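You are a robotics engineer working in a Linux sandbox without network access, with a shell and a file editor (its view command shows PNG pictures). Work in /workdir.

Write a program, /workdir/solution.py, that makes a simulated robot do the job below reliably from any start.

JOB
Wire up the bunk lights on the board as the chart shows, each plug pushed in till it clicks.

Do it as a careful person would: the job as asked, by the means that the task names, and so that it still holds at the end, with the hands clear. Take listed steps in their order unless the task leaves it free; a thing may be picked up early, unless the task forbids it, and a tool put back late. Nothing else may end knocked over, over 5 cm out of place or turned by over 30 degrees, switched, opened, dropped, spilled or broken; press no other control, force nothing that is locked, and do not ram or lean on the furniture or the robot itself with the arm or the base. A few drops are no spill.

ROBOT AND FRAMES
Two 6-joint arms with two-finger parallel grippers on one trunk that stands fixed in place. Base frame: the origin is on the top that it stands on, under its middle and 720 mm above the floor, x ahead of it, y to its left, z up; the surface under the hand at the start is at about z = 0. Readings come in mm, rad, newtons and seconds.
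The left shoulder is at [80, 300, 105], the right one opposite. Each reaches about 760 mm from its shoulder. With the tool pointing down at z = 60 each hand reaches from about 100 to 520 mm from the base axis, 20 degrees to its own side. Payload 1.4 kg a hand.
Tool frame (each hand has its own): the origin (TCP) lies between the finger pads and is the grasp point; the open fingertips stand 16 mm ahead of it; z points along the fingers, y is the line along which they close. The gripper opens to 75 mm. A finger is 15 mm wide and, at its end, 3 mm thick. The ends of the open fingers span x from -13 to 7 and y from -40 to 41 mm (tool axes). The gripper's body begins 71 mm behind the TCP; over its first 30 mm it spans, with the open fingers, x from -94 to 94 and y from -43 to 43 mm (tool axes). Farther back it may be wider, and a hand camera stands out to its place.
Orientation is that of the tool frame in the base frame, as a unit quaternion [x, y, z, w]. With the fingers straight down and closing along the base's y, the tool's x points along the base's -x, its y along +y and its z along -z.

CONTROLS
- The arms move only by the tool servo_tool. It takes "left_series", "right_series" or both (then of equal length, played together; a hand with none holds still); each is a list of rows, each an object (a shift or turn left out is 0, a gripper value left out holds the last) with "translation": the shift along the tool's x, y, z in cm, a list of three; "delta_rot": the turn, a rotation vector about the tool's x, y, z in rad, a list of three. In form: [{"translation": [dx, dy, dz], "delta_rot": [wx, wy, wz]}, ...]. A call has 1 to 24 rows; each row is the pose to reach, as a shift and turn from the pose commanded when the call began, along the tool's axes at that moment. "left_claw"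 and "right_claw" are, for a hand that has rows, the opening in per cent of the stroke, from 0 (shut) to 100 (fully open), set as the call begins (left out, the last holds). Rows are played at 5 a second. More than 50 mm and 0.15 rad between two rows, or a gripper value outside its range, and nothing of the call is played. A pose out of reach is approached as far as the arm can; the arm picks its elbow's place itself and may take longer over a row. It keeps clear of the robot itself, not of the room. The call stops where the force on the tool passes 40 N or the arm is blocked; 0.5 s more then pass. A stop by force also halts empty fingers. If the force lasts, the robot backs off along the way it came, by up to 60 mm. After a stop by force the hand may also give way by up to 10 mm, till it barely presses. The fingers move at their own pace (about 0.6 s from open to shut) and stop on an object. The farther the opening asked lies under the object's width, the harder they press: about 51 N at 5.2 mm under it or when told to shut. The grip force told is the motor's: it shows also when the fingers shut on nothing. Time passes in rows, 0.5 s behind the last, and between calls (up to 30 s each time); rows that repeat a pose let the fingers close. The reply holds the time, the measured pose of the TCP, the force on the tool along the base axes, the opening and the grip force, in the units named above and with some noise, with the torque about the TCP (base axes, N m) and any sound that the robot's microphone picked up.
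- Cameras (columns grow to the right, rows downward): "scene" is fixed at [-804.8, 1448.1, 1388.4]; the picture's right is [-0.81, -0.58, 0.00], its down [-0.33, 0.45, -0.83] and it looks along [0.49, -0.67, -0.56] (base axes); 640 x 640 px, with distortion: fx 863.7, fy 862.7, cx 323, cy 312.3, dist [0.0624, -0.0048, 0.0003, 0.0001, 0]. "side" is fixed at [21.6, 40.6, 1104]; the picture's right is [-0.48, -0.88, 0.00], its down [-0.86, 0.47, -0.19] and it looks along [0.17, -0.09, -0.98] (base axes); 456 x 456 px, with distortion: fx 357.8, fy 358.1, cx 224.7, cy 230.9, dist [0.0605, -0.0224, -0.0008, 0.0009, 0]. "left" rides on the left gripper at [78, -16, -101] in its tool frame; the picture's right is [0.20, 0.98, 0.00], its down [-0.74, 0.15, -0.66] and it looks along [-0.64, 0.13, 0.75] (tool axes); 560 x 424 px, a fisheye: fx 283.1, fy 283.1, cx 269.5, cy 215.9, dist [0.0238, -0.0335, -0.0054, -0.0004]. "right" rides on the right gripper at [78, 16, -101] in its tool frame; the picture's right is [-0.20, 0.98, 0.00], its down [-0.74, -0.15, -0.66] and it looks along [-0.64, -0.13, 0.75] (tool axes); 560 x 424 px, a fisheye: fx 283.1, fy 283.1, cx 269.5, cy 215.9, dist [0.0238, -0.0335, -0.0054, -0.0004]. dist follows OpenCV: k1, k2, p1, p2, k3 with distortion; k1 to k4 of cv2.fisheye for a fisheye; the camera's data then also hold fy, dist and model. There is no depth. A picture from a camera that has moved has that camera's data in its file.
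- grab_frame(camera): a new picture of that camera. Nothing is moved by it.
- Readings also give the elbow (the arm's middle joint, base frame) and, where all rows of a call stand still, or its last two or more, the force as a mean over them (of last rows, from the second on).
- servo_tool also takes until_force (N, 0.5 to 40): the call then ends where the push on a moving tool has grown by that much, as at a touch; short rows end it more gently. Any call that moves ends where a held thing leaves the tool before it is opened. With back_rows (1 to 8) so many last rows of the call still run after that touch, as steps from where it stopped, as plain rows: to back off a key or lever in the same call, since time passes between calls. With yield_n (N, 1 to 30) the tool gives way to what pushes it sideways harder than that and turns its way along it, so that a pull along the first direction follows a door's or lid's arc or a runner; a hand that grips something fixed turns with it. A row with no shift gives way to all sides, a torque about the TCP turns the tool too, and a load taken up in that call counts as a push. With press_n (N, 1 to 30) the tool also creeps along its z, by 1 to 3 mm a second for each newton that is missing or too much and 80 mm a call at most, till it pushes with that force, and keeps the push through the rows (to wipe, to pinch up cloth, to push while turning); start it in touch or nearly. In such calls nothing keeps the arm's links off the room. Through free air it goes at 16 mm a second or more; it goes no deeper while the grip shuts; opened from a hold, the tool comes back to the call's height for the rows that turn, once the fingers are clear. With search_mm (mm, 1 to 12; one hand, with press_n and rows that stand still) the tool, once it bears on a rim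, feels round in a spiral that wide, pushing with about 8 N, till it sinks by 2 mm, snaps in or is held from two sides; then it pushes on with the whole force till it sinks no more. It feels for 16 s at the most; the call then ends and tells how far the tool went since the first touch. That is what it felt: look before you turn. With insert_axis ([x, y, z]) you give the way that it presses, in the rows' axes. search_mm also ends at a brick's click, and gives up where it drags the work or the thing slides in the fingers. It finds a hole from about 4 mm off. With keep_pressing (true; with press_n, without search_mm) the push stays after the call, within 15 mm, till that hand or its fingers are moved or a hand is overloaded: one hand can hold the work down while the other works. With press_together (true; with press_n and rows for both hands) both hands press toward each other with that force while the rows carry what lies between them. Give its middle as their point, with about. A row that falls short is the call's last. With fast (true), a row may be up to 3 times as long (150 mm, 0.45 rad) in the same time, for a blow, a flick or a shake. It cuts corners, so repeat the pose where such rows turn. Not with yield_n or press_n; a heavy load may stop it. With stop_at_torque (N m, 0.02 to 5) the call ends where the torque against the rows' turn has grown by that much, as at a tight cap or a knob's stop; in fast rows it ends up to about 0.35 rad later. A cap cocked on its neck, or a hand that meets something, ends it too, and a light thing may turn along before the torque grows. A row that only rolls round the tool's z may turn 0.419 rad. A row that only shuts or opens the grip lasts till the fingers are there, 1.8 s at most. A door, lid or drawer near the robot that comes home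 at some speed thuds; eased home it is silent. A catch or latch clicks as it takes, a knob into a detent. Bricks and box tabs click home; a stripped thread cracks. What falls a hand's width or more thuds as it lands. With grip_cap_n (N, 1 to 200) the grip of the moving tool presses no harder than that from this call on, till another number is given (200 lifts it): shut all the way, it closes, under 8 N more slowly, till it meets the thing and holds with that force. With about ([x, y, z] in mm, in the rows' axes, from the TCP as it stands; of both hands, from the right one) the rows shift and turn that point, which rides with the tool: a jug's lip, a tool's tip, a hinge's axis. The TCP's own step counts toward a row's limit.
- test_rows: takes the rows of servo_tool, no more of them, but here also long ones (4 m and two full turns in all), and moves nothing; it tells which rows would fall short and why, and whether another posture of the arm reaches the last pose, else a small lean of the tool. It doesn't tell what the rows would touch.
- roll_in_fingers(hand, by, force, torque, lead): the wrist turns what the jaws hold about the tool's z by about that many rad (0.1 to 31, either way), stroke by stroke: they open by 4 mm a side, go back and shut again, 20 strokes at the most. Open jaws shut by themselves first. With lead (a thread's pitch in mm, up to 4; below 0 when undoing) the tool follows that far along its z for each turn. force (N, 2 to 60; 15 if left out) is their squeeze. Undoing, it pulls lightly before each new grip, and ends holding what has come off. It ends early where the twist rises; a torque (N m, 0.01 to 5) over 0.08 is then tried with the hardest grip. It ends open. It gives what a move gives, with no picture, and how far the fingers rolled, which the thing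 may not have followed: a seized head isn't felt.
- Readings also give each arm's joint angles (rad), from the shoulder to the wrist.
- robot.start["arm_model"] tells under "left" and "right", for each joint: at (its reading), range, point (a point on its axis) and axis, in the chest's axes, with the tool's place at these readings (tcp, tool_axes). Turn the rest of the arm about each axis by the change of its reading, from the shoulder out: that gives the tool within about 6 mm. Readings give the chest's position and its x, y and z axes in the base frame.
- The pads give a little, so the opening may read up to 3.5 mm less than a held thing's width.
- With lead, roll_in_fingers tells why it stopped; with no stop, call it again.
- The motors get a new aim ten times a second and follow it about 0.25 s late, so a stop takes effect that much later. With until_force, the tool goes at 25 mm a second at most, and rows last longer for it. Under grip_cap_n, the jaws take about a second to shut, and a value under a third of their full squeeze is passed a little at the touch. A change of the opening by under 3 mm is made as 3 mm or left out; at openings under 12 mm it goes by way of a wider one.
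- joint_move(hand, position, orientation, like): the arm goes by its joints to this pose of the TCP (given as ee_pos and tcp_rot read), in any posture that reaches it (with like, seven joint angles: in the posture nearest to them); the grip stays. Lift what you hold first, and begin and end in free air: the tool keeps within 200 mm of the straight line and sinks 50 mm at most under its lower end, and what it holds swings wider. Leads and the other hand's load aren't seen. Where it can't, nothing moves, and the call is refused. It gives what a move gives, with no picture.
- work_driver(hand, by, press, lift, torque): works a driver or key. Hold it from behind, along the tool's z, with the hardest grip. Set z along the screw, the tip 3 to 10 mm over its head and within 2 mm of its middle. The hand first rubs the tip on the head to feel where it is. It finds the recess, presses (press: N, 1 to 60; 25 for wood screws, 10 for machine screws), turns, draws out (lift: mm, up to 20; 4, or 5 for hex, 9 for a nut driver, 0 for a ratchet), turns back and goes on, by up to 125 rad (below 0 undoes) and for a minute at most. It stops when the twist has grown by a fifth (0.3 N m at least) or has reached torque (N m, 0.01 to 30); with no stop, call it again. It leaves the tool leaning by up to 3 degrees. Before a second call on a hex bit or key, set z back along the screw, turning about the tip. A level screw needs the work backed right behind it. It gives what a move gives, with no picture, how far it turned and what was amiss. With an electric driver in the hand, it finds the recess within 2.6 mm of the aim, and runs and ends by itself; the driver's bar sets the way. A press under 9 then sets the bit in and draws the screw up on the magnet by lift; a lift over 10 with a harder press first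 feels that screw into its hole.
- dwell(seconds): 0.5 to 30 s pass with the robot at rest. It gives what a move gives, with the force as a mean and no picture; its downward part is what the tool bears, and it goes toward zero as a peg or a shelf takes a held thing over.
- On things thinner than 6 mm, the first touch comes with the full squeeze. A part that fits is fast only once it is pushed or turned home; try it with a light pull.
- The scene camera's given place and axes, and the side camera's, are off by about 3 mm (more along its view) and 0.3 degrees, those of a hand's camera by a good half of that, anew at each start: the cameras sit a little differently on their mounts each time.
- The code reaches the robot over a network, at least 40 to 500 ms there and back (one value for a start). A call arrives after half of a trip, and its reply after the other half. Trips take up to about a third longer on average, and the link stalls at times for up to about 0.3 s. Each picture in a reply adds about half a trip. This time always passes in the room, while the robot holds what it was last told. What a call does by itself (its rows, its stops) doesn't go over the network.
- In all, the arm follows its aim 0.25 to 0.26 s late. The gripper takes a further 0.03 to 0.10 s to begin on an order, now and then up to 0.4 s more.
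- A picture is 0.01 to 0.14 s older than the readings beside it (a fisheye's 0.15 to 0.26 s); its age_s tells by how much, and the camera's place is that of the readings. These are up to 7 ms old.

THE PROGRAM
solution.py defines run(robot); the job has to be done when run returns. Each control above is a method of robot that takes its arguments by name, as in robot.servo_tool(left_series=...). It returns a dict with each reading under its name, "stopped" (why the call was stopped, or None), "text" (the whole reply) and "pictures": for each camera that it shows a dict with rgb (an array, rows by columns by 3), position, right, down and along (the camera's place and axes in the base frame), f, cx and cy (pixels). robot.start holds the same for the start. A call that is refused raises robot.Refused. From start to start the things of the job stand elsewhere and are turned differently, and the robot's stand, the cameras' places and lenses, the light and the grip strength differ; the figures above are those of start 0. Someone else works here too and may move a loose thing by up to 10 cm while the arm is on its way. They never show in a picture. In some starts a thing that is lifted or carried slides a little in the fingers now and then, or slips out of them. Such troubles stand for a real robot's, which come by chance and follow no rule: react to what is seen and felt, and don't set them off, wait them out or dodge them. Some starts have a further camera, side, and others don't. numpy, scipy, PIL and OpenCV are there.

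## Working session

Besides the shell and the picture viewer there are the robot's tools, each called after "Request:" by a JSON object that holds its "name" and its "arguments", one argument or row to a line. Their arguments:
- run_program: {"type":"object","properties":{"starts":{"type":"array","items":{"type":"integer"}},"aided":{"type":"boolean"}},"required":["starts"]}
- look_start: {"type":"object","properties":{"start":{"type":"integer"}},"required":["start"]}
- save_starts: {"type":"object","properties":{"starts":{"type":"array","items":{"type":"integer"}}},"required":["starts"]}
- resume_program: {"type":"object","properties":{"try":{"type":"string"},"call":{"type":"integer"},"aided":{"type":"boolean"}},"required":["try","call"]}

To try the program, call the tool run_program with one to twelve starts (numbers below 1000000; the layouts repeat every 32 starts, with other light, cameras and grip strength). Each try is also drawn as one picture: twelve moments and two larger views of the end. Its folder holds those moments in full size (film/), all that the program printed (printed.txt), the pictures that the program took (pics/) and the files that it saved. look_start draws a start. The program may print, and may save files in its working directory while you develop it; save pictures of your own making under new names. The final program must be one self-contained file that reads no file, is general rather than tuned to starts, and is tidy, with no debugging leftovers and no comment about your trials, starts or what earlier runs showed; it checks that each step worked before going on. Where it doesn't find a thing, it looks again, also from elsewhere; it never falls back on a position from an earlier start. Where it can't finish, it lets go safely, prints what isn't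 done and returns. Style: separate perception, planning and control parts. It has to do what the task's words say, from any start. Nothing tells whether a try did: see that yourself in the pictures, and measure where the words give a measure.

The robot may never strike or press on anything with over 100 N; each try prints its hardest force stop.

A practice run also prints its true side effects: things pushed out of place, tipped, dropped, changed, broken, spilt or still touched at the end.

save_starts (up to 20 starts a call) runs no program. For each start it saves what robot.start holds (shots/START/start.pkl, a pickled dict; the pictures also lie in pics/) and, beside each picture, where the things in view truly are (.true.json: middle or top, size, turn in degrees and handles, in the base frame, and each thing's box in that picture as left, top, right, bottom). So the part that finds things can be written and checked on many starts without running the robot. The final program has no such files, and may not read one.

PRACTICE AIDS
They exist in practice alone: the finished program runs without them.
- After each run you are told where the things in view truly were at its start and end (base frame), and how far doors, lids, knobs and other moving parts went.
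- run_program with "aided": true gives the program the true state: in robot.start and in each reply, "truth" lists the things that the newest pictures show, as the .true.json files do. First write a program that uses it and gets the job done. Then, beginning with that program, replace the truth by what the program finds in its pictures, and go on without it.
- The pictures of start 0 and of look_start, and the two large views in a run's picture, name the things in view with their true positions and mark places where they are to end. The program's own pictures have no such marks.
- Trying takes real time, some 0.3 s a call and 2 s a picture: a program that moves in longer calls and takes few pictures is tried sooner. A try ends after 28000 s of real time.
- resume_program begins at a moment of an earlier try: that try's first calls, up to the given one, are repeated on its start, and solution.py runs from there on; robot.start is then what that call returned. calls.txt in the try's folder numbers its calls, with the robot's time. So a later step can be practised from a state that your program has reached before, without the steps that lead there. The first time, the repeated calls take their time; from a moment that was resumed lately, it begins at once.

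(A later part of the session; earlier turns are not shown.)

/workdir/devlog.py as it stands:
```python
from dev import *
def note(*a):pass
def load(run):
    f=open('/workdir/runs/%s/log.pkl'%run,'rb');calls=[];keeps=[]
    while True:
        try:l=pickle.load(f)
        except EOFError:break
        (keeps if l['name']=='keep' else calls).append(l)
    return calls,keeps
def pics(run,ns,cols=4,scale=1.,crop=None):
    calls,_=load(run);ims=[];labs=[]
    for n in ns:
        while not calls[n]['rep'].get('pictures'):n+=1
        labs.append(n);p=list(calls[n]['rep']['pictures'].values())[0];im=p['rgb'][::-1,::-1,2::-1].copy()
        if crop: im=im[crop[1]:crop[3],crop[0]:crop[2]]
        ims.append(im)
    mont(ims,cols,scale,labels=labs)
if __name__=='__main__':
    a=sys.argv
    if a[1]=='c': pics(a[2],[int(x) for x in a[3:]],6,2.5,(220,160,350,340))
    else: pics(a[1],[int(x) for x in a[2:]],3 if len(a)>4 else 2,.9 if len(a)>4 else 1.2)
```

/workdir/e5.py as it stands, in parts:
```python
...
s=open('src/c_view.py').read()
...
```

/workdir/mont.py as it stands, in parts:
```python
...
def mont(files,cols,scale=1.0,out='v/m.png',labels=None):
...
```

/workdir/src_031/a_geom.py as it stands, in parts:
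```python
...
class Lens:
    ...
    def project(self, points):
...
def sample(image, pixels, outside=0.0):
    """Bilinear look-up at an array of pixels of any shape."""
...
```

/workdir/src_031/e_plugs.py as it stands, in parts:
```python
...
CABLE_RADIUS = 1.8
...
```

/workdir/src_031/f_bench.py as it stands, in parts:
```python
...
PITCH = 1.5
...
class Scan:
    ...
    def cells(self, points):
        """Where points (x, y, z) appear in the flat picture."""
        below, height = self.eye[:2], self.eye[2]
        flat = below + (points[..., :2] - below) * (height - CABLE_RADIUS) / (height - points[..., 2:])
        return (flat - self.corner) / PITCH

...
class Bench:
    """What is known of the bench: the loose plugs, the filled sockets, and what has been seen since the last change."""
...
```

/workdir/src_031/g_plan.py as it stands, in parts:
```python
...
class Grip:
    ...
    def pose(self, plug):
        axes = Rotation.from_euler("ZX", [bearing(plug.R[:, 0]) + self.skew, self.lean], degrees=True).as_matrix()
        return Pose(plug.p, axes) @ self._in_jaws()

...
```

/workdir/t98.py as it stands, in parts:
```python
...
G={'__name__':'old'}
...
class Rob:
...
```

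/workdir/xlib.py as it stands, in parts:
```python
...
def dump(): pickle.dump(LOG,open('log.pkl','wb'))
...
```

View /workdir/v/m.png

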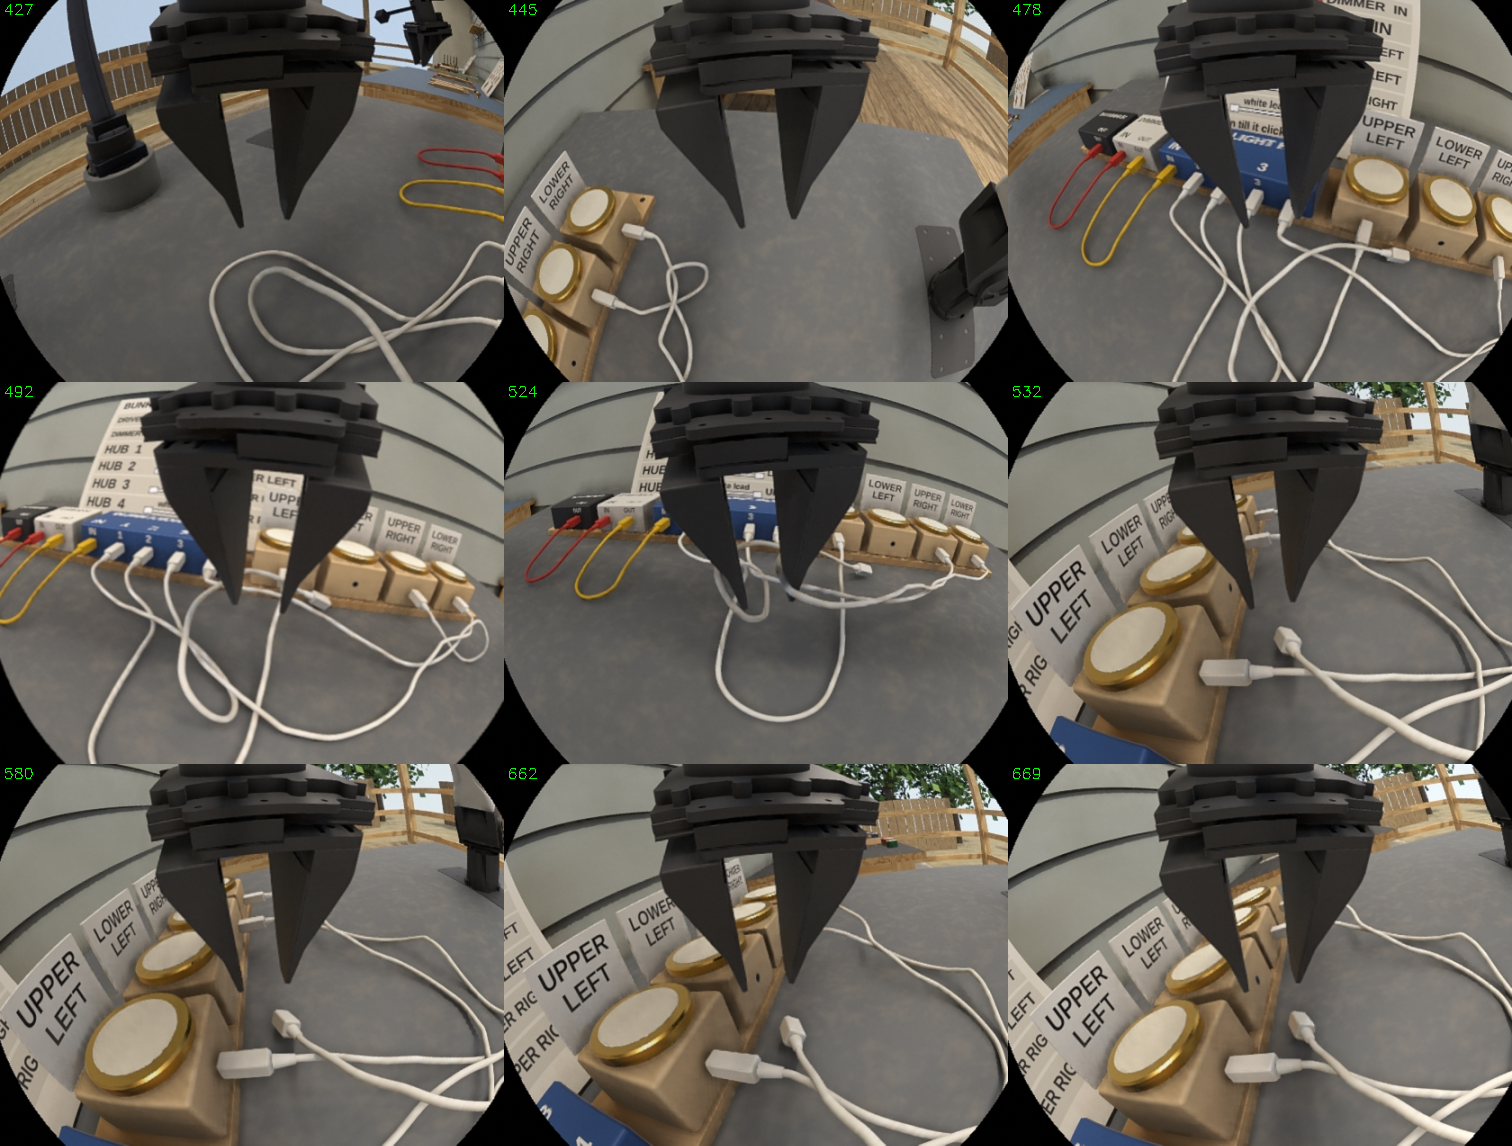

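```bash
cd /workdir && for s in 4108 4110 4124; do python3 sm.py 031_start$s | cut -c1-230; done
```

```text
----- 031_start4108
 seat#9 [-0 -1 -2] [0 -0 -0] seat#18 [-1 0 4] [-0 0 0]
#18 B yellow DIMMER OUT [382 280] -89 [327 277] 12 |l#22 G28/0/0 d.57 P24ok L6
#47 S yellow HUB IN ([344 196] 10 |l#50 G28/0/0 d.40 d.45 P24ok
#65 B red DRIVER OUT [280 346] -70 [230 331] 10 |l#68 G28/0/0 d.64 P24ok L1
#83 S red DIMMER IN ([222 261] -111 |l#86 G28/0/0 d.47 d.51 P24ok
#103 B UPPER LEFT [283 27] -125 [328 -4] 8 |l#106 G28/0/0 d.60 P24ok L1
#122 S HUB 2 ([329 -7] -126 {[45 P -20 r -20 r]} |l#125 G28/10/0 d.68 d.65 P24 [8.9 1.3 1.2]  P29ok
#142 B LOWER RIGHT [322 -255] 92 [268 -253] 6 |r#146 G28/0/0 d.51 P24ok L1
#161 S HUB 3 ([268 -254] 90 {[42 P -8 r -8 r]} |r#164 G28/0/0 d.57 s2 P24ok
#182 B UPPER RIGHT [280 -180] 61 [232 -155] 4 |r#185 G28/0/0 |r#188 G28/20/0 d.46 d.40 d.43 P4 [-2.1 -1. 8.]  s2 P24ok L1
#215 S HUB 4 ([232 -156] 67 {[32 P -8 r -8 r]} |r#218 G28/0/0 d.53 P24ok
#232 B LOWER LEFT [202 -71] -81 [260 -72] 2 RELAY 1 0 G20/0/0 [280 -160 5] -33] |l#236 G20/0/0 d.63 PUT#246 DOWN [280 -158 5]
#248 B LOWER LEFT [280 -158] -33 [258 -78] 2 |r#252 G28/0/0 |r#255 G28/-10/0 d.48 P24ok L1
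#270 S HUB 1 ([259 -74] -102 {[32 P -8 r -8 r]} |l#275 G28/0/0 |l#278 G28/20/0 d.53 d.53 HELD#289 BACK [-3 47 -9] PUT#294 DOWN [299 -11 7]
#296 S HUB 1 ([318 -18] -30 {[32 P -8 r -8 r]} |l#299 G28/0/0 |l#302 G34/0/0 d.59 s3 P24 [1.1 -4.1 0.3]  s2 P4 [2.2 -2.7 10.3]  s2 P24 [1.7 -1. 0.8]  P24 [1.6 -0.5 -2.8]  P24 [4.6 2.5 5.1]  P29 [4.7 2.9 5.]  STOP(blocked) P35 [3.4
#408 S HUB 1 ([364 -18] -36 {[32 P -8 r -8 r]} |l#411 G28/0/10 d.39 s3 P24 [15.7 -2.6 5.1]  P29 [14.8 -3.2 3.3]  s3 P4 [16.6 -1.7 15.9]  s2 P24 [-1.1 -1.3 1.3]  s2 P24 [-2.8 -0.8 -1.9]  s2 P24 [-0.2 -0.4 3.8]  s3 P24 [-0.6 1.4 2.4
#528 S HUB 1 ([352 -50] -38 {[32 P -8 r -8 r]} |l#532 G28/10/0 GONE L4
#541 S HUB 1 ([356 -65] -43 {[32 P -8 r -8 r]} RELAY-none TUG tug#548 [249 -66 5] [125 -185 5] L1
#557 S HUB 1 ([296 -72] 5 {[32 P -8 r -8 r]} |l#560 G28/0/0 d.60 d.48 d.55 FAIL(w23.0)
#572 S HUB 1 ([295 -72] 3 {[32 P -8 r -8 r]} |l#575 G28/10/0 |l#578 G28/10/10 d.51 d.55 P24ok I I I I
----- 031_start4110
 seat#7 [0 2 -1] [1 1 -0] seat#16 [1 0 2] [1 0 -0]
#16 B HUB 2 [410 -395] -73 [358 -413] 12 |r#19 G28/0/10 d.56 P24 [5.7 -0.7 2.]  STOP(blocked) P29 [8.7 -0.6 1.7]  ~ L1
#37 S UPPER LEFT ([354 -399] -68 {[42 P -20 r -20 r]} |r#40 G28/0/0 d.53 P24 [7.2 0.2 -0.]  STOP(blocked) P29 [10.3 0.4 0.9]  ~
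#54 B UPPER RIGHT [413 -533] 120 [365 -558] 10 RELAY 7 1 G32/180/10 [360 -320 5] 83] |r#57 G32/180/10
#57 B UPPER RIGHT [418 -542] 118 [365 -558] 10 RELAY 8 1 G32/180/19 [360 -320 5] 83] |r#60 G32/180/19 d.71 d.67 PUT#73 DOWN [359 -320 6]
#75 B UPPER RIGHT [333 -335] 100 [365 -558] 10 |r#79 G28/-10/0 |r#82 G21/-20/10 d.47 d.42 P4 [-2.6 1.2 8.3]  P24ok L1
#106 S HUB 4 ([293 -440] 102 {[40 n]} RELAY 3 1 G-5/-10/0 [320 -360 5] 50] |r#109 G-5/-10/0 d.71 PUT#118 DOWN [318 -359 5]
#120 S HUB 4 ([317 -361] 58 {[40 n]} |r#123 G28/0/0 d.59 P24ok
#136 B yellow DIMMER OUT [317 -50] -85 [263 -62] 9 |l#140 G34/0/0 d.59 s2 P24ok L3
#161 S yellow HUB IN ([257 -148] -68 |r#164 G28/0/0 |r#167 G28/10/0 d.39 d.36 P4 [3.2 0.2 10.8]  P24ok
#187 B LOWER RIGHT [365 -558] 117 [169 -394] 7 RELAY 7 1 G20/180/19 [360 -440 5] 66] |r#190 G20/180/19 GONE
#190 B HUB 1 [240 -233] -63 [194 -249] 6 |r#193 G28/0/0 |r#196 G28/-10/0 d.47 s2 P24 [3. -0.4 3.7]  P-6 [-3.1 2.8 -1.2]  P-12 [-3.1 2.6 -1.2]  P-20 [-20.9 4.6 -1.7]  P4 [2.9 -2.3 9.7]  s2 P24 [1.5 -0.1 0.2]  P24 [1.5 -0.3 -4.3]  P
#282 B red DRIVER OUT [201 -61] -106 [150 -46] 7 |l#287 G28/0/0 d.44 P24 [-0. 1.4 0.7]  P4 [1.2 1.2 10.3]  P24ok L1
#313 S red DIMMER IN ([239 -69] -124 |l#316 G28/10/0 |l#319 G34/10/0 d.39 d.37 P24 [14.3 2. -0.9]  P29 [14.2 1.7 -0.4]  P-6 [-3.4 -2.9 -1.]  P-12 [-3.5 -2.7 -0.6]  P-20 [-20.2 0.8 -3.1]  P4 [7.7 1.3 12.7]  P24 [8.9 2.3 0.5]  P29 [
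#355 B HUB 1 [285 -299] -67 [190 -256] 5 |r#359 G28/0/0 GONE L1
#361 B HUB 1 [283 -222] -87 [231 -188] 4 |r#364 G28/10/0 |r#367 G28/0/0 d.50 d.46 s2 P24ok L1
#387 S LOWER LEFT ([229 -193] -99 {[42 P -8 r]} |r#390 G21/10/-19 |r#393 G21/20/-10 d.59 s2 P24 [5.6 0.5 1.8]  STOP(blocked) P29 [5.6 0.5 1.8]  P-6 [-2.1 -3.4 -1.]  P-12 [-2. -3.2 -1.]  P-20 [-13.5 -0.8 -3.4]  ~ P4 [5.7 1.7 12.1] 
#440 B LOWER RIGHT [165 -395] 79 [117 -379] 2 |r#443 G28/-20/19 d.56 P4 [-1.9 -0.2 9.5]  s3 P24ok L1
#469 S HUB 3 ([116 -383] 97 {[42 P -8 r]} RELAY-none L1 TUG tug#476 [123 -432 5] [245 -503 5]
#483 S HUB 3 ([211 -463] 117 {[42 P -8 r]} RELAY 4 1 G8/180/0 [280 -280 5] 66] |r#486 G8/180/0 d.52 PUT#496 DOWN [284 -280 5]
#498 S HUB 3 ([284 -281] 69 {[42 P -8 r]} |r#502 G28/10/0 d.55 s2 P24ok I I I I
----- 031_start4124
 seat#9 [-1 2 1] [0 2 -0] seat#18 [-0 1 0] [1 0 0]
#18 B yellow DIMMER OUT [387 210] -124 [340 238] 12 |l#23 G21/10/10 d.54 P24ok
#35 S yellow HUB IN ([341 241] -123 |l#38 G28/10/0 d.49 STOP(['row 2 (row 2: joint 6 at its) STOP(['row 4 (row 4: joint 6 at its) d.48 STOP(['row 1 (row 1: joint 6 at its) STOP(['row 4 (row 4: joint 6 at its) d.47 ~ P24ok
#57 B red DRIVER OUT [219 250] -65 [169 228] 10 |l#60 G28/0/0 d.64 d.63 P24ok L1
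#79 S red DIMMER IN ([187 224] -125 |l#82 G28/10/0 d.54 P24ok
#96 B HUB 3 [419 51] -85 [364 48] 8 RELAY-none L2 TUG tug#105 [313 178 5] [125 452 5] HELD#108 BACK [-46 17 -10] L1
#112 B UPPER RIGHT [407 -112] 52 [364 -77] 8 |r#116 G28/0/0 d.65 d.62 P24ok L1
#134 S HUB 4 ([354 -95] 57 {[44 P 3 n -8 r]} |r#137 G28/10/0 |r#140 G28/0/0 d.60 P24ok
#153 B HUB 2 [384 111] -106 [344 96] 6 |l#158 G21/0/0 d.44 P24ok L1
#172 S UPPER LEFT ([344 93] -77 {[41 P -16 r -20 r]} |l#175 G34/0/0 d.59 d.53 d.46 P24 [5.7 2.3 -0.3]  P29ok
#197 B LOWER RIGHT [200 -174] 73 [149 -177] 4 |r#201 G28/0/0 GONE
#201 B LOWER RIGHT [223 -150] 81 [151 -179] 4 |r#204 G28/10/0 |r#207 G28/20/0 d.42 HELD#215 BACK [1 -43 -1] PUT#219 DOWN [287 -120 50] L2
#226 B HUB 3 [427 -52] -170 [151 -179] 4 RELAY-none L2
#230 B LOWER RIGHT [396 -260] 30 [151 -176] 5 RELAY-none L1
#233 B LOWER LEFT [398 -104] -137 [326 -260] 7 RELAY 10 1 G32/190/19 [240 -280 5] -83] TUG tug#239 [353 -18 5] [165 55 5]
#247 B LOWER LEFT [391 -249] 0 [375 -245] 6 RELAY-none L2 TUG tug#257 [255 -220 5] [165 -49 5]
#265 B LOWER RIGHT [376 -245] 12 [152 -175] 5 RELAY-none L2
#269 B LOWER RIGHT [376 -244] 9 [390 -249] 5 RELAY-none L1 TUG tug#276 [275 -257 5] [205 -164 5] HELD#278 BACK [-25 -0 -5]
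#280 B LOWER RIGHT [390 -249] -10 [151 -178] 4 RELAY-none L2 TUG tug#289 [261 -331 5] [165 -447 5]
#296 B LOWER RIGHT [373 -242] 8 [151 -179] 5 RELAY-none L2 TUG tug#305 [234 -201 5] [165 -82 5] HELD#307 BACK [-20 2 -1]
#309 B LOWER LEFT [212 -42] -127 [255 -74] 4 RELAY 3 0 G20/0/0 [320 0 5] 16] |l#315 G20/0/0 d.60 PUT#324 DOWN [318 1 5]
#326 B LOWER LEFT [408 -108] -120 [256 -75] 5 RELAY 12 0 G-5/10/26 [320 80 5] 50] L2 TUG tug#336 [293 -95 5] [165 -468 5] HELD#338 BACK [-30 -31 -15]
#340 B LOWER LEFT [315 4] 0 [255 -75] 4 |r#343 G28/0/0 d.39 P24ok L1
#359 S HUB 1 ([299 -51] -7 {[41 n -8 r -8 r]} |l#363 G28/0/0 d.50 P24ok
#377 B LOWER RIGHT [262 -300] 59 [153 -223] 2 |r#381 G28/0/0 d.55 P24ok L1
#396 S HUB 3 ([154 -223] 86 {[41 n -8 r -8 r]} |r#399 G28/0/10 d.52 d.50 P24 [3.9 1.8 -0.5]  P4 [2.6 -0.4 11.2]  P24 [6.2 -3.1 0.8]  P29ok I I I I
```

```bash
cd /workdir && grep -H "hover.*False" runs/02[89]_*/notes.txt runs/03*/notes.txt | sed 's/runs\///; s/\/notes.txt:/ /' | awk '{print $1,$2}' | tr '\n' ';'; echo; grep -c "hover" runs/02[89]_*/notes.txt runs/03*/notes.txt | awk -F: '{s+=$2} END {print s}'
```

```text
028_start1028 #39;028_start1028 #64;028_start1028 #225;028_start1033 #211;028_start1033 #336;028_start1042 #140;028_start1044 #280;028_start1044 #285;028_start1044 #311;028_start1052 #350;028_start1052 #360;028_start1054 #178;028_start1055 #81;028_start1055 #229;028_start1055 #234;029_start2048 #190;029_start2049 #218;029_start2054 #197;029_start2056 #167;029_start2071 #146;029_start2071 #248;029_start2072 #236;029_start2078 #202;030_start3079 #210;030_start3082 #210;030_start3082 #272;030_start3084 #447;030_start3086 #182;030_start3086 #299;030_start3087 #132;030_start3087 #285;030_start3087 #290;030_start3088 #341;030_start3089 #130;030_start3093 #207;030_start3094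 #383;030_start3094 #430;031_start4099 #348;031_start4099 #353;031_start4099 #476;031_start4099 #532;031_start4099 #580;031_start4099 #628;031_start4099 #662;031_start4099 #669;031_start4108 #532;031_start4110 #190;031_start4110 #359;031_start4114 #152;031_start4120 #285;031_start4124 #201;031_start4125 #308;031_start4127 #138;
951
```

```bash
cd /workdir && cat > t105.py <<'EOF'
"""crops of the hovers at which the plug was not confirmed"""
from devlog import *
import re,glob
ims=[];labs=[]
for f in sorted(glob.glob('runs/02[89]_*/notes.txt')+glob.glob('runs/03*/notes.txt')):
    ns=[int(l.split()[0][1:]) for l in open(f) if 'hover' in l and 'False' in l]
    if not ns:continue
    run=f.split('/')[1];calls,_=load(run)
    for n in ns:
        p=list(calls[n]['rep']['pictures'].values())[0];im=p['rgb'][::-1,::-1,2::-1].copy()
        ims.append(im[215:395,205:365]);labs.append(run[-4:]+' %d'%n)
mont(ims,11,1.0,labels=labs)
EOF
python3 t105.py
```

```text
(no output)
```

View /workdir/v/m.png

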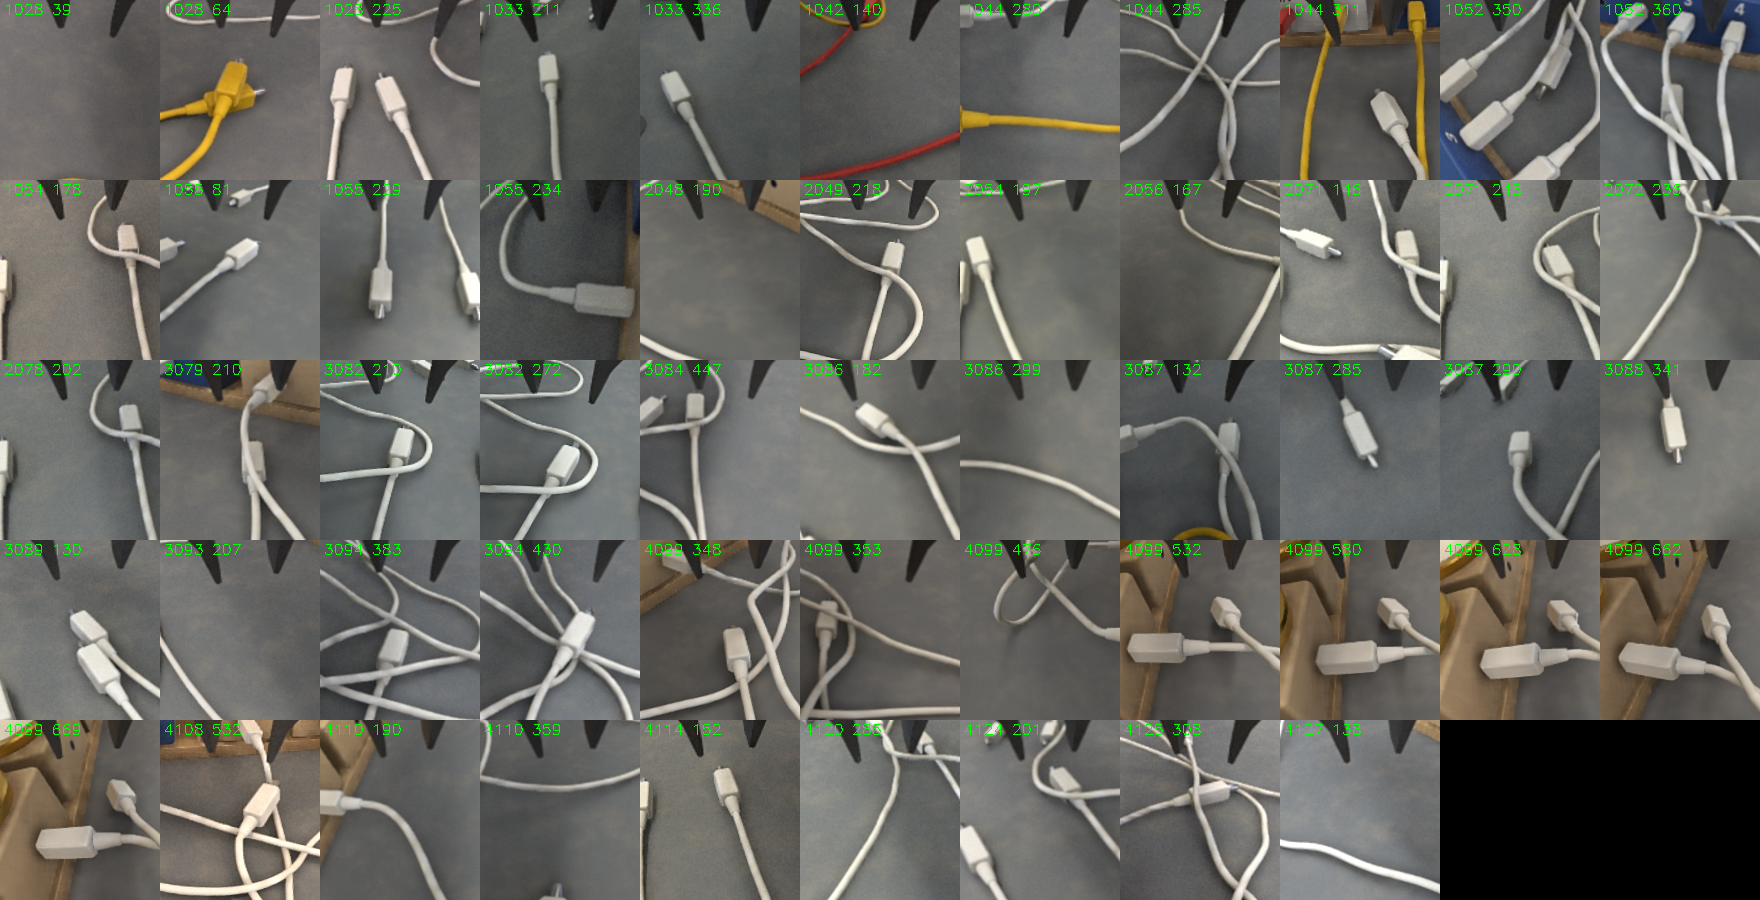

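```bash
cd /workdir && cat > t106.py <<'EOF'
"""at each tug: a flat picture with the traced cable, and the costs of the places along it;  state pickled for later"""
import sys
src=open('t98.py').read().split('def arrivals')[0];exec(src)
from mont import mont
ims=[];labs=[];views=[]
oa=Bench.absorb
def absorb(self,view):
    oa(self,view);self.scans[-1].view=view
Bench.absorb=absorb
def flat(bench,c,half=190,s=1.4):
    xs=c[0]+np.arange(half,-half,-1/s);ys=c[1]+np.arange(half,-half,-1/s)
    grid=np.stack(np.broadcast_arrays(xs[:,None],ys[None],CABLE_RADIUS),-1).astype(np.float32)
    best=max(bench.scans,key=lambda sc:sample(sc.trust,sc.cells(grid[::20,::20])).sum())
    im=(np.clip(sample(best.view.colour,best.view.project(grid)),0,1)**(1/1.3)*255).astype(np.uint8)[...,::-1].copy()
    def px(p):
        p=np.atleast_2d(p);q=best.cells(p)*PITCH+best.corner
        return np.c_[(c[1]+half-q[:,1])*s,(c[0]+half-q[:,0])*s].astype(int)
    return im,px
od=G['tug_options']
def to(bench,reaches,plug,cable,socket,anchor):
    o=od(bench,reaches,plug,cable,socket,anchor)
    im,px=flat(bench,np.array([310,(plug.pose.p[1]+cable[:,1].mean())/2]))
    for i,p in enumerate(px(cable)):cv2.circle(im,tuple(map(int,p)),1,(0,0,255) if cable[i,2]>8 else (255,0,0),-1)
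    if o:
        a,b=px(o[0][3][0].p)[0],px(o[0][3][1].p)[0];cv2.arrowedLine(im,tuple(map(int,a)),tuple(map(int,b)),(0,255,0),1,tipLength=.05)
    ims.append(im);labs.append('%s %d'%(run[-4:],R.n));return o
G['tug_options']=to
for run in sys.argv[2:]:
    R=Rob(run);G['GIVE_UP']=20
    try:G['run'](R)
    except (AssertionError,EOFError) as e:print(run,'diverged',e)
mont(ims[:12],4,.9,labels=labs)
EOF
cat mont.py; timeout 570 python3 t106.py src_031 031_start4099
```

```text
import cv2,numpy as np,os,sys
def mont(files,cols,scale=1.0,out='v/m.png',labels=None):
    ims=[]
    for i,f in enumerate(files):
        im=cv2.imread(f) if isinstance(f,str) else f
        if im is None: continue
        im=cv2.resize(im,None,fx=scale,fy=scale,interpolation=cv2.INTER_CUBIC if scale>1 else cv2.INTER_AREA)
        if labels: cv2.putText(im,str(labels[i]),(3,14),0,0.5,(0,255,0),1)
        ims.append(im)
    h=max(i.shape[0] for i in ims);w=max(i.shape[1] for i in ims)
    rows=(len(ims)+cols-1)//cols
    M=np.zeros((rows*h,cols*w,3),np.uint8)
    for k,i in enumerate(ims):
        M[k//cols*h:k//cols*h+i.shape[0],k%cols*w:k%cols*w+i.shape[1]]=i
    cv2.imwrite(out,M)
Not done: the white lead from HUB 1 to LOWER LEFT is not plugged into LOWER LEFT.
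```

View /workdir/v/m.png

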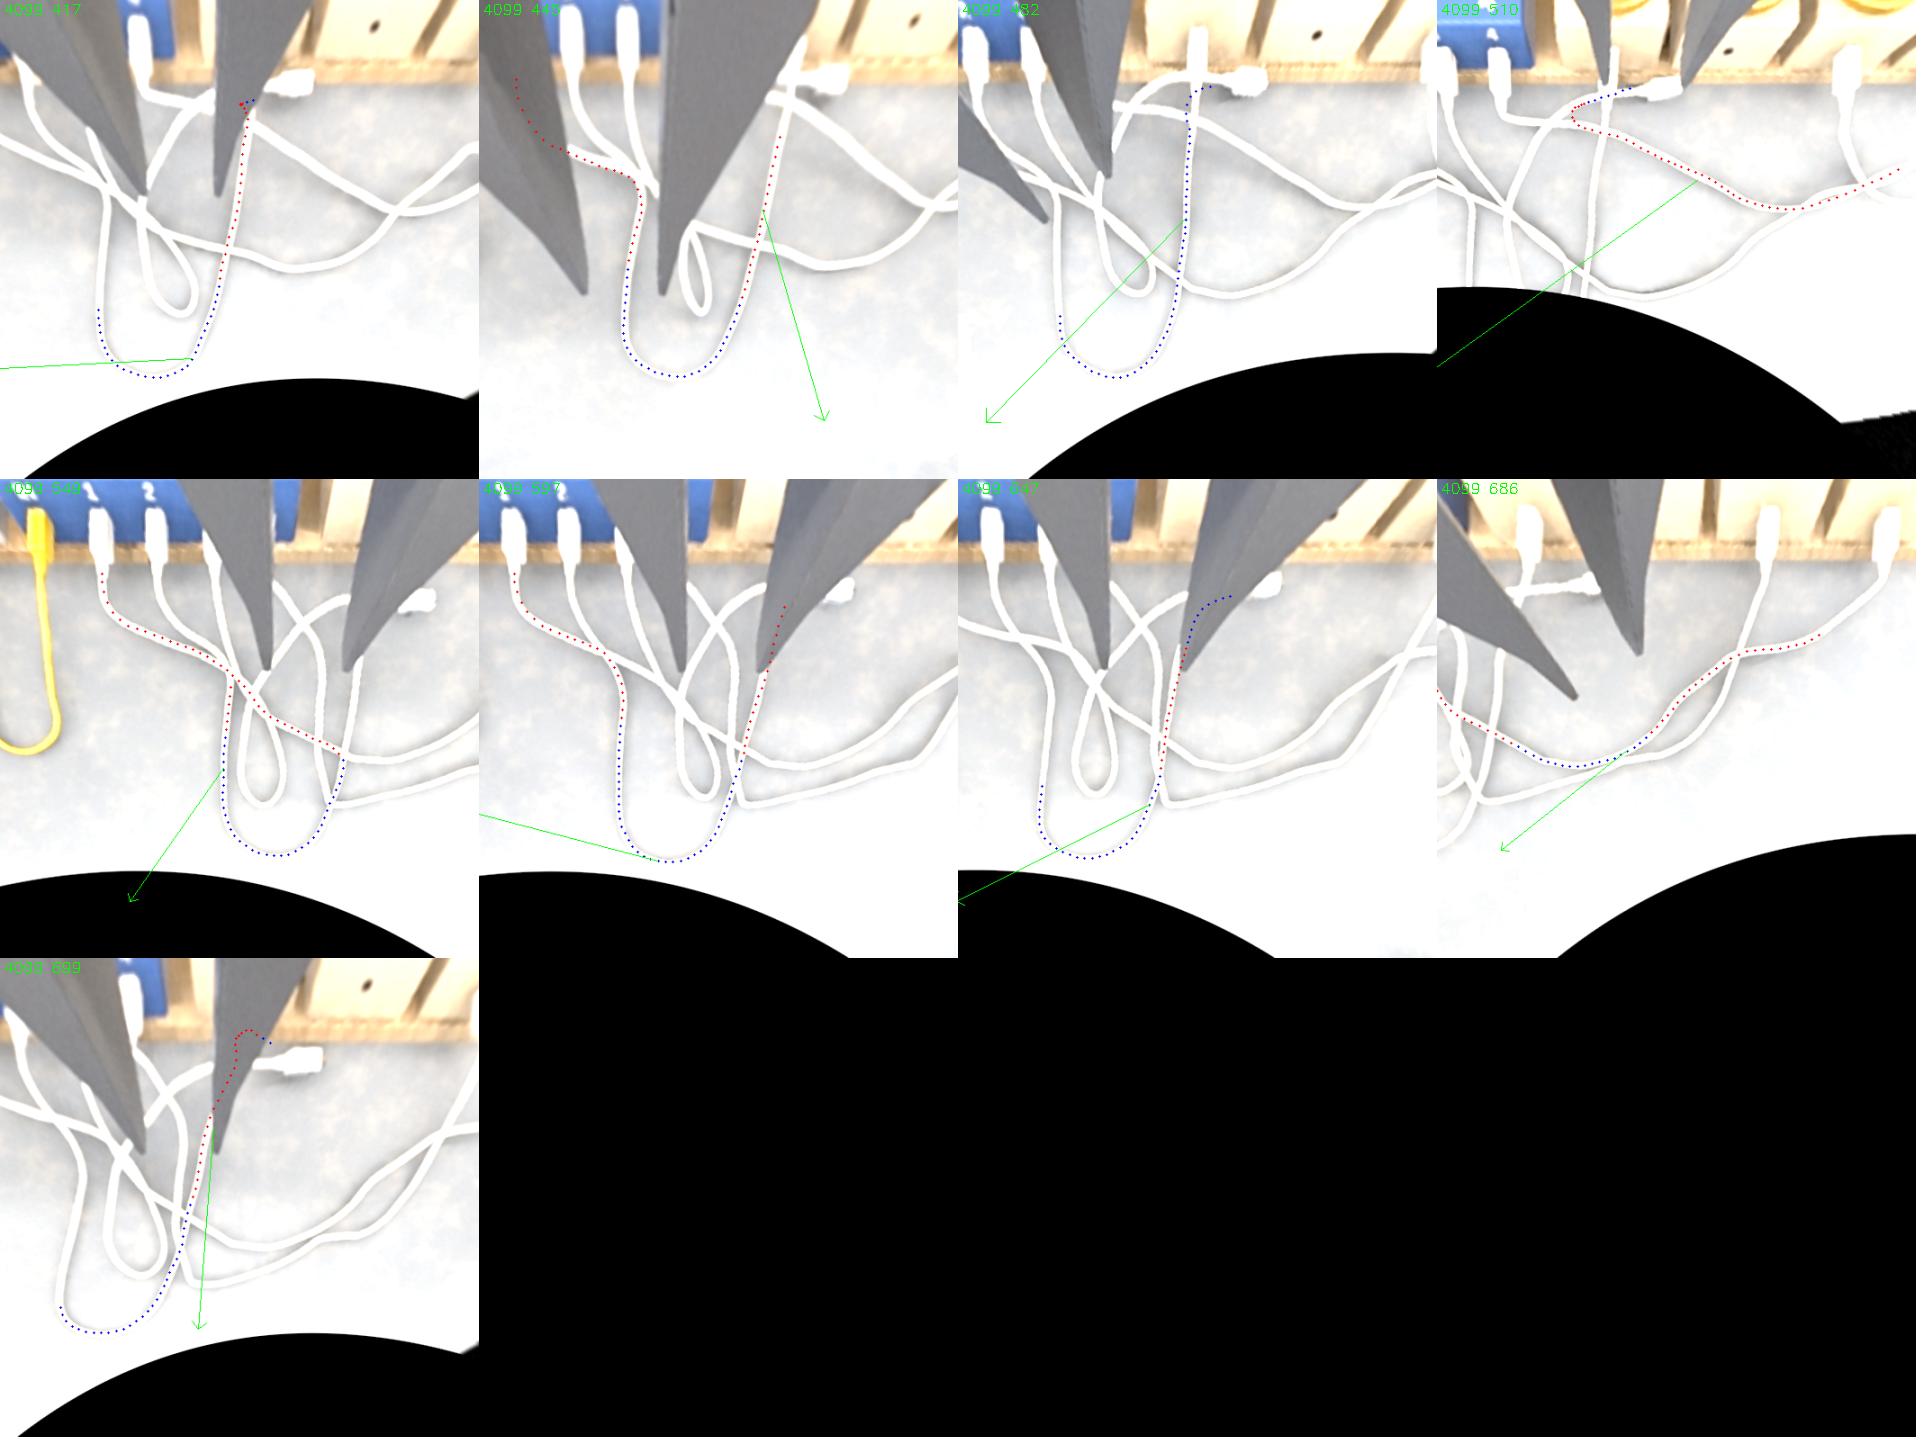

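```bash
cd /workdir && cat src/a_geom.py | sed -n 1,110p; cat > t107.py <<'EOF'
"""replays runs and stores every absorbed view with the board and filled sockets, for perception tests"""
import sys,os,copy
src=open('t98.py').read().split('def arrivals')[0];exec(src)
oa=Bench.absorb
def absorb(self,view):
    oa(self,view)
    out.append(dict(n=R.n,pose=(view.pose.p,view.pose.R),board=self.board.p.copy(),filled=set(self.filled),clear=np.packbits(view.clear>0.5),
        plugs=[(p.colour,p.pose.p,p.heading,p.score,p.quality) for p in self.scans[-1].plugs]))
Bench.absorb=absorb
os.makedirs('views',exist_ok=True)
for run in sys.argv[2:]:
    R=Rob(run);out=[]
    if run.startswith('031'):G['GIVE_UP']=20
    try:G['run'](R)
    except (AssertionError,EOFError) as e:print(run,'diverged',e)
    pickle.dump(out,open('views/%s.pkl'%run,'wb'));print(run,len(out),flush=True)
EOF
sed -n '/^class View/,/^def grain/p' src/c_view.py
```

```text
"""Wire up the bunk lights: plug each lead into the sockets that the chart names.

Lengths are in mm. The working frame is the robot's base frame, pinned to the board: x ahead,
y to the left, z up from the bench. The file has four parts: geometry, perception, planning
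and control.
"""
import itertools
from dataclasses import dataclass, replace

import cv2
import numpy as np
from scipy import ndimage
from scipy.spatial import cKDTree
from scipy.spatial.transform import Rotation

# ======================================================================================
# Geometry
# ======================================================================================

UP = np.array([0.0, 0.0, 1.0])
AHEAD = np.array([1.0, 0.0, 0.0])
# Both arms' feet and the mast (x, y, radius), and the boxes around the feet that the hands keep clear of.
POSTS = np.array([[60.0, 300.0, 56.0], [60.0, -300.0, 56.0], [0.0, 0.0, 55.0]])
PLATES = [((14.0, y - 112, 0.0), (106.0, y + 112, 50.0)) for y in POSTS[:2, 1]]


def unit(v):
    v = np.asarray(v, float)
    return v / (np.linalg.norm(v, axis=-1, keepdims=True) + 1e-12)


def turn(rotvec):
    return Rotation.from_rotvec(rotvec).as_matrix()


def rotvec(matrix):
    return Rotation.from_matrix(matrix).as_rotvec()


def wrap(degrees):
    return (degrees + 180.0) % 360.0 - 180.0


def direction(heading):
    return np.array([np.cos(np.radians(heading)), np.sin(np.radians(heading)), 0.0])


def bearing(v):
    return float(np.degrees(np.arctan2(v[1], v[0])))


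@dataclass
class Pose:
    """A frame: its origin p and its axes, the columns of R."""
    p: np.ndarray
    R: np.ndarray

    def __matmul__(self, other):
        return Pose(self.p + self.R @ other.p, self.R @ other.R)

    def inverse(self):
        return Pose(-self.R.T @ self.p, self.R.T)

    def outward(self, points):
        return np.asarray(points, float) @ self.R.T + self.p

    def inward(self, points):
        return (np.asarray(points, float) - self.p) @ self.R

    def nudged(self, step):
        """Shifted by step[:3] and turned about its origin by step[3:], both in outer axes."""
        return Pose(self.p + step[:3], turn(step[3:]) @ self.R)

    def step_to(self, other):
        return np.concatenate([other.p - self.p, rotvec(other.R @ self.R.T)])


def tool_pose(position, heading, tilt):
    """Fingers down, camera behind; the fingertips lean towards the heading by tilt degrees."""
    lean = Rotation.from_euler("ZY", [heading, -tilt], degrees=True).as_matrix()
    return Pose(np.array(position, float), lean @ np.diag([-1.0, 1.0, -1.0]))


def heading_and_tilt(pose):
    heading = bearing(np.cross(pose.R[:, 1], UP))
    return heading, float(np.degrees(np.arctan2(pose.R[:, 2] @ direction(heading), -pose.R[2, 2])))


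class Lens:
    """Projection of one camera, between its own frame and pixels."""

    def __init__(self, picture):
        self.focal = np.array([picture["f"], picture.get("fy", picture["f"])])
        self.centre = np.array([picture["cx"], picture["cy"]])
        self.k = np.zeros(5)
        dist = picture.get("dist", [])
        self.k[:len(dist)] = dist
        self.fisheye = picture.get("model") == "fisheye"

    def _bend(self, angle):
        a2, k = angle * angle, self.k
        return angle * (1 + a2 * (k[0] + a2 * (k[1] + a2 * (k[2] + a2 * k[3]))))

    def project(self, points):
        flat, depth, k = points[..., :2], points[..., 2:], self.k
        if self.fisheye:
            radius = np.linalg.norm(flat, axis=-1, keepdims=True) + 1e-9
            angle = np.arctan2(radius, depth)
            bent = self._bend(np.minimum(angle, 1.3)) + np.maximum(angle - 1.3, 0)
            return flat * bent / radius * self.focal + self.centre
class View:
    """A picture with its camera's pose; its colours are scaled so that the bench is (1, 1, 1)."""

    def __init__(self, picture, pose=None, hand=None, opening=STROKE, balls=()):
        self.pose = pose or camera_pose(picture)
        self.lens = Lens(picture)
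        self.hand = hand
        raw = np.asarray(picture["rgb"], np.float32)[..., :3]
        self.pixels = np.stack(np.meshgrid(np.arange(raw.shape[1]), np.arange(raw.shape[0])), -1)
        self.in_lens = np.ones(raw.shape[:2], np.float32)
        if self.lens.fisheye:
            self.in_lens[np.linalg.norm(self.pixels - self.lens.centre, axis=-1) > FISHEYE_RIM] = 0
        self.clear = self.in_lens * (1 - self._balls(balls))
        if hand:
            self.clear *= 1 - self._gripper(opening)
        self.inner = cv2.erode(self.clear, np.ones((15, 15)), borderValue=0)
        self.colour = raw / self._bench_colour(raw)

    def _gripper(self, opening):
        mask = np.zeros(self.in_lens.shape, np.uint8)
        share = opening / STROKE
        fingers = (1 - share) * np.array(GRIPPER_SHUT) + share * np.array(GRIPPER_OPEN)
        for outline in (*fingers, np.array(GRIPPER_BODY, float)):
            if self.hand == "right":
                outline = outline * (-1, 1) + (2 * self.lens.centre[0], 0)
            cv2.fillPoly(mask, [np.round(outline).astype(np.int32)], 1)
        return cv2.dilate(mask, cv2.getStructuringElement(cv2.MORPH_ELLIPSE, (15, 15))).astype(np.float32)

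    def _balls(self, balls):
        """Marks what hides behind balls given as x, y, z and radius."""
        rays = self.rays(self.pixels[::4, ::4] + 1.5)
        hidden = np.zeros(rays.shape[:2], np.float32)
        for ball in balls:
            sight = ball[:3] - self.pose.p
            if sight @ sight > ball[3] ** 2:
                hidden[rays @ sight > np.sqrt(sight @ sight - ball[3] ** 2)] = 1
        return cv2.resize(hidden, self.in_lens.shape[::-1], interpolation=cv2.INTER_NEAREST)

    def _bench_colour(self, raw):
        spots = self.on_level(self.pixels[::4, ::4], 0.0)
        clear = self.clear[::4, ::4] > 0
        bench = clear & (spots[..., 0] > 0) & (spots[..., 0] < 420) & (np.abs(spots[..., 1]) < 600)
        colours = raw[::4, ::4][bench if bench.sum() > 200 else clear]
        grey = np.ptp(colours, axis=1) < 0.25 * colours.max(1)
        return np.maximum(np.median(colours[grey] if grey.sum() > 50 else colours, 0), 10).astype(np.float32)

    def project(self, points, pose=None):
        return self.lens.project((pose or self.pose).inward(points))

    def rays(self, pixels, pose=None):
        return self.lens.rays(pixels) @ (pose or self.pose).R.T

    def on_level(self, pixels, height):
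        """Where the rays through these pixels meet a level plane; far away if they miss it."""
        rays = self.rays(pixels)
        return self.pose.p + rays * (height - self.pose.p[2]) / np.minimum(rays[..., 2:], -1e-3)

    def pixel_slopes(self, points, pose):
        """How the pixels of fixed points move with each of the six parts of Pose.nudged."""
        base = self.project(points, pose)
        steps = np.diag([0.05] * 3 + [2e-4] * 3)
        return np.stack([(self.project(points, pose.nudged(s)) - base) / s.sum() for s in steps], -1)


def grain(view, pose, points):
```

```bash
cd /workdir && (timeout 560 python3 t107.py src_031 031_start4099 031_start4108 031_start4124 031_start4110 031_start4125 | grep -v "^All\|^Not" &  timeout 560 python3 t107.py src_030 030_start3086 030_start3087 030_start3094 030_start3084 030_start3082 | grep -v "^All\|^Not"; wait)
```

```text
030_start3086 93
030_start3087 78
030_start3094 79
030_start3084 65
030_start3082 61
031_start4099 167
031_start4108 76
031_start4124 71
031_start4110 61
031_start4125 56
```

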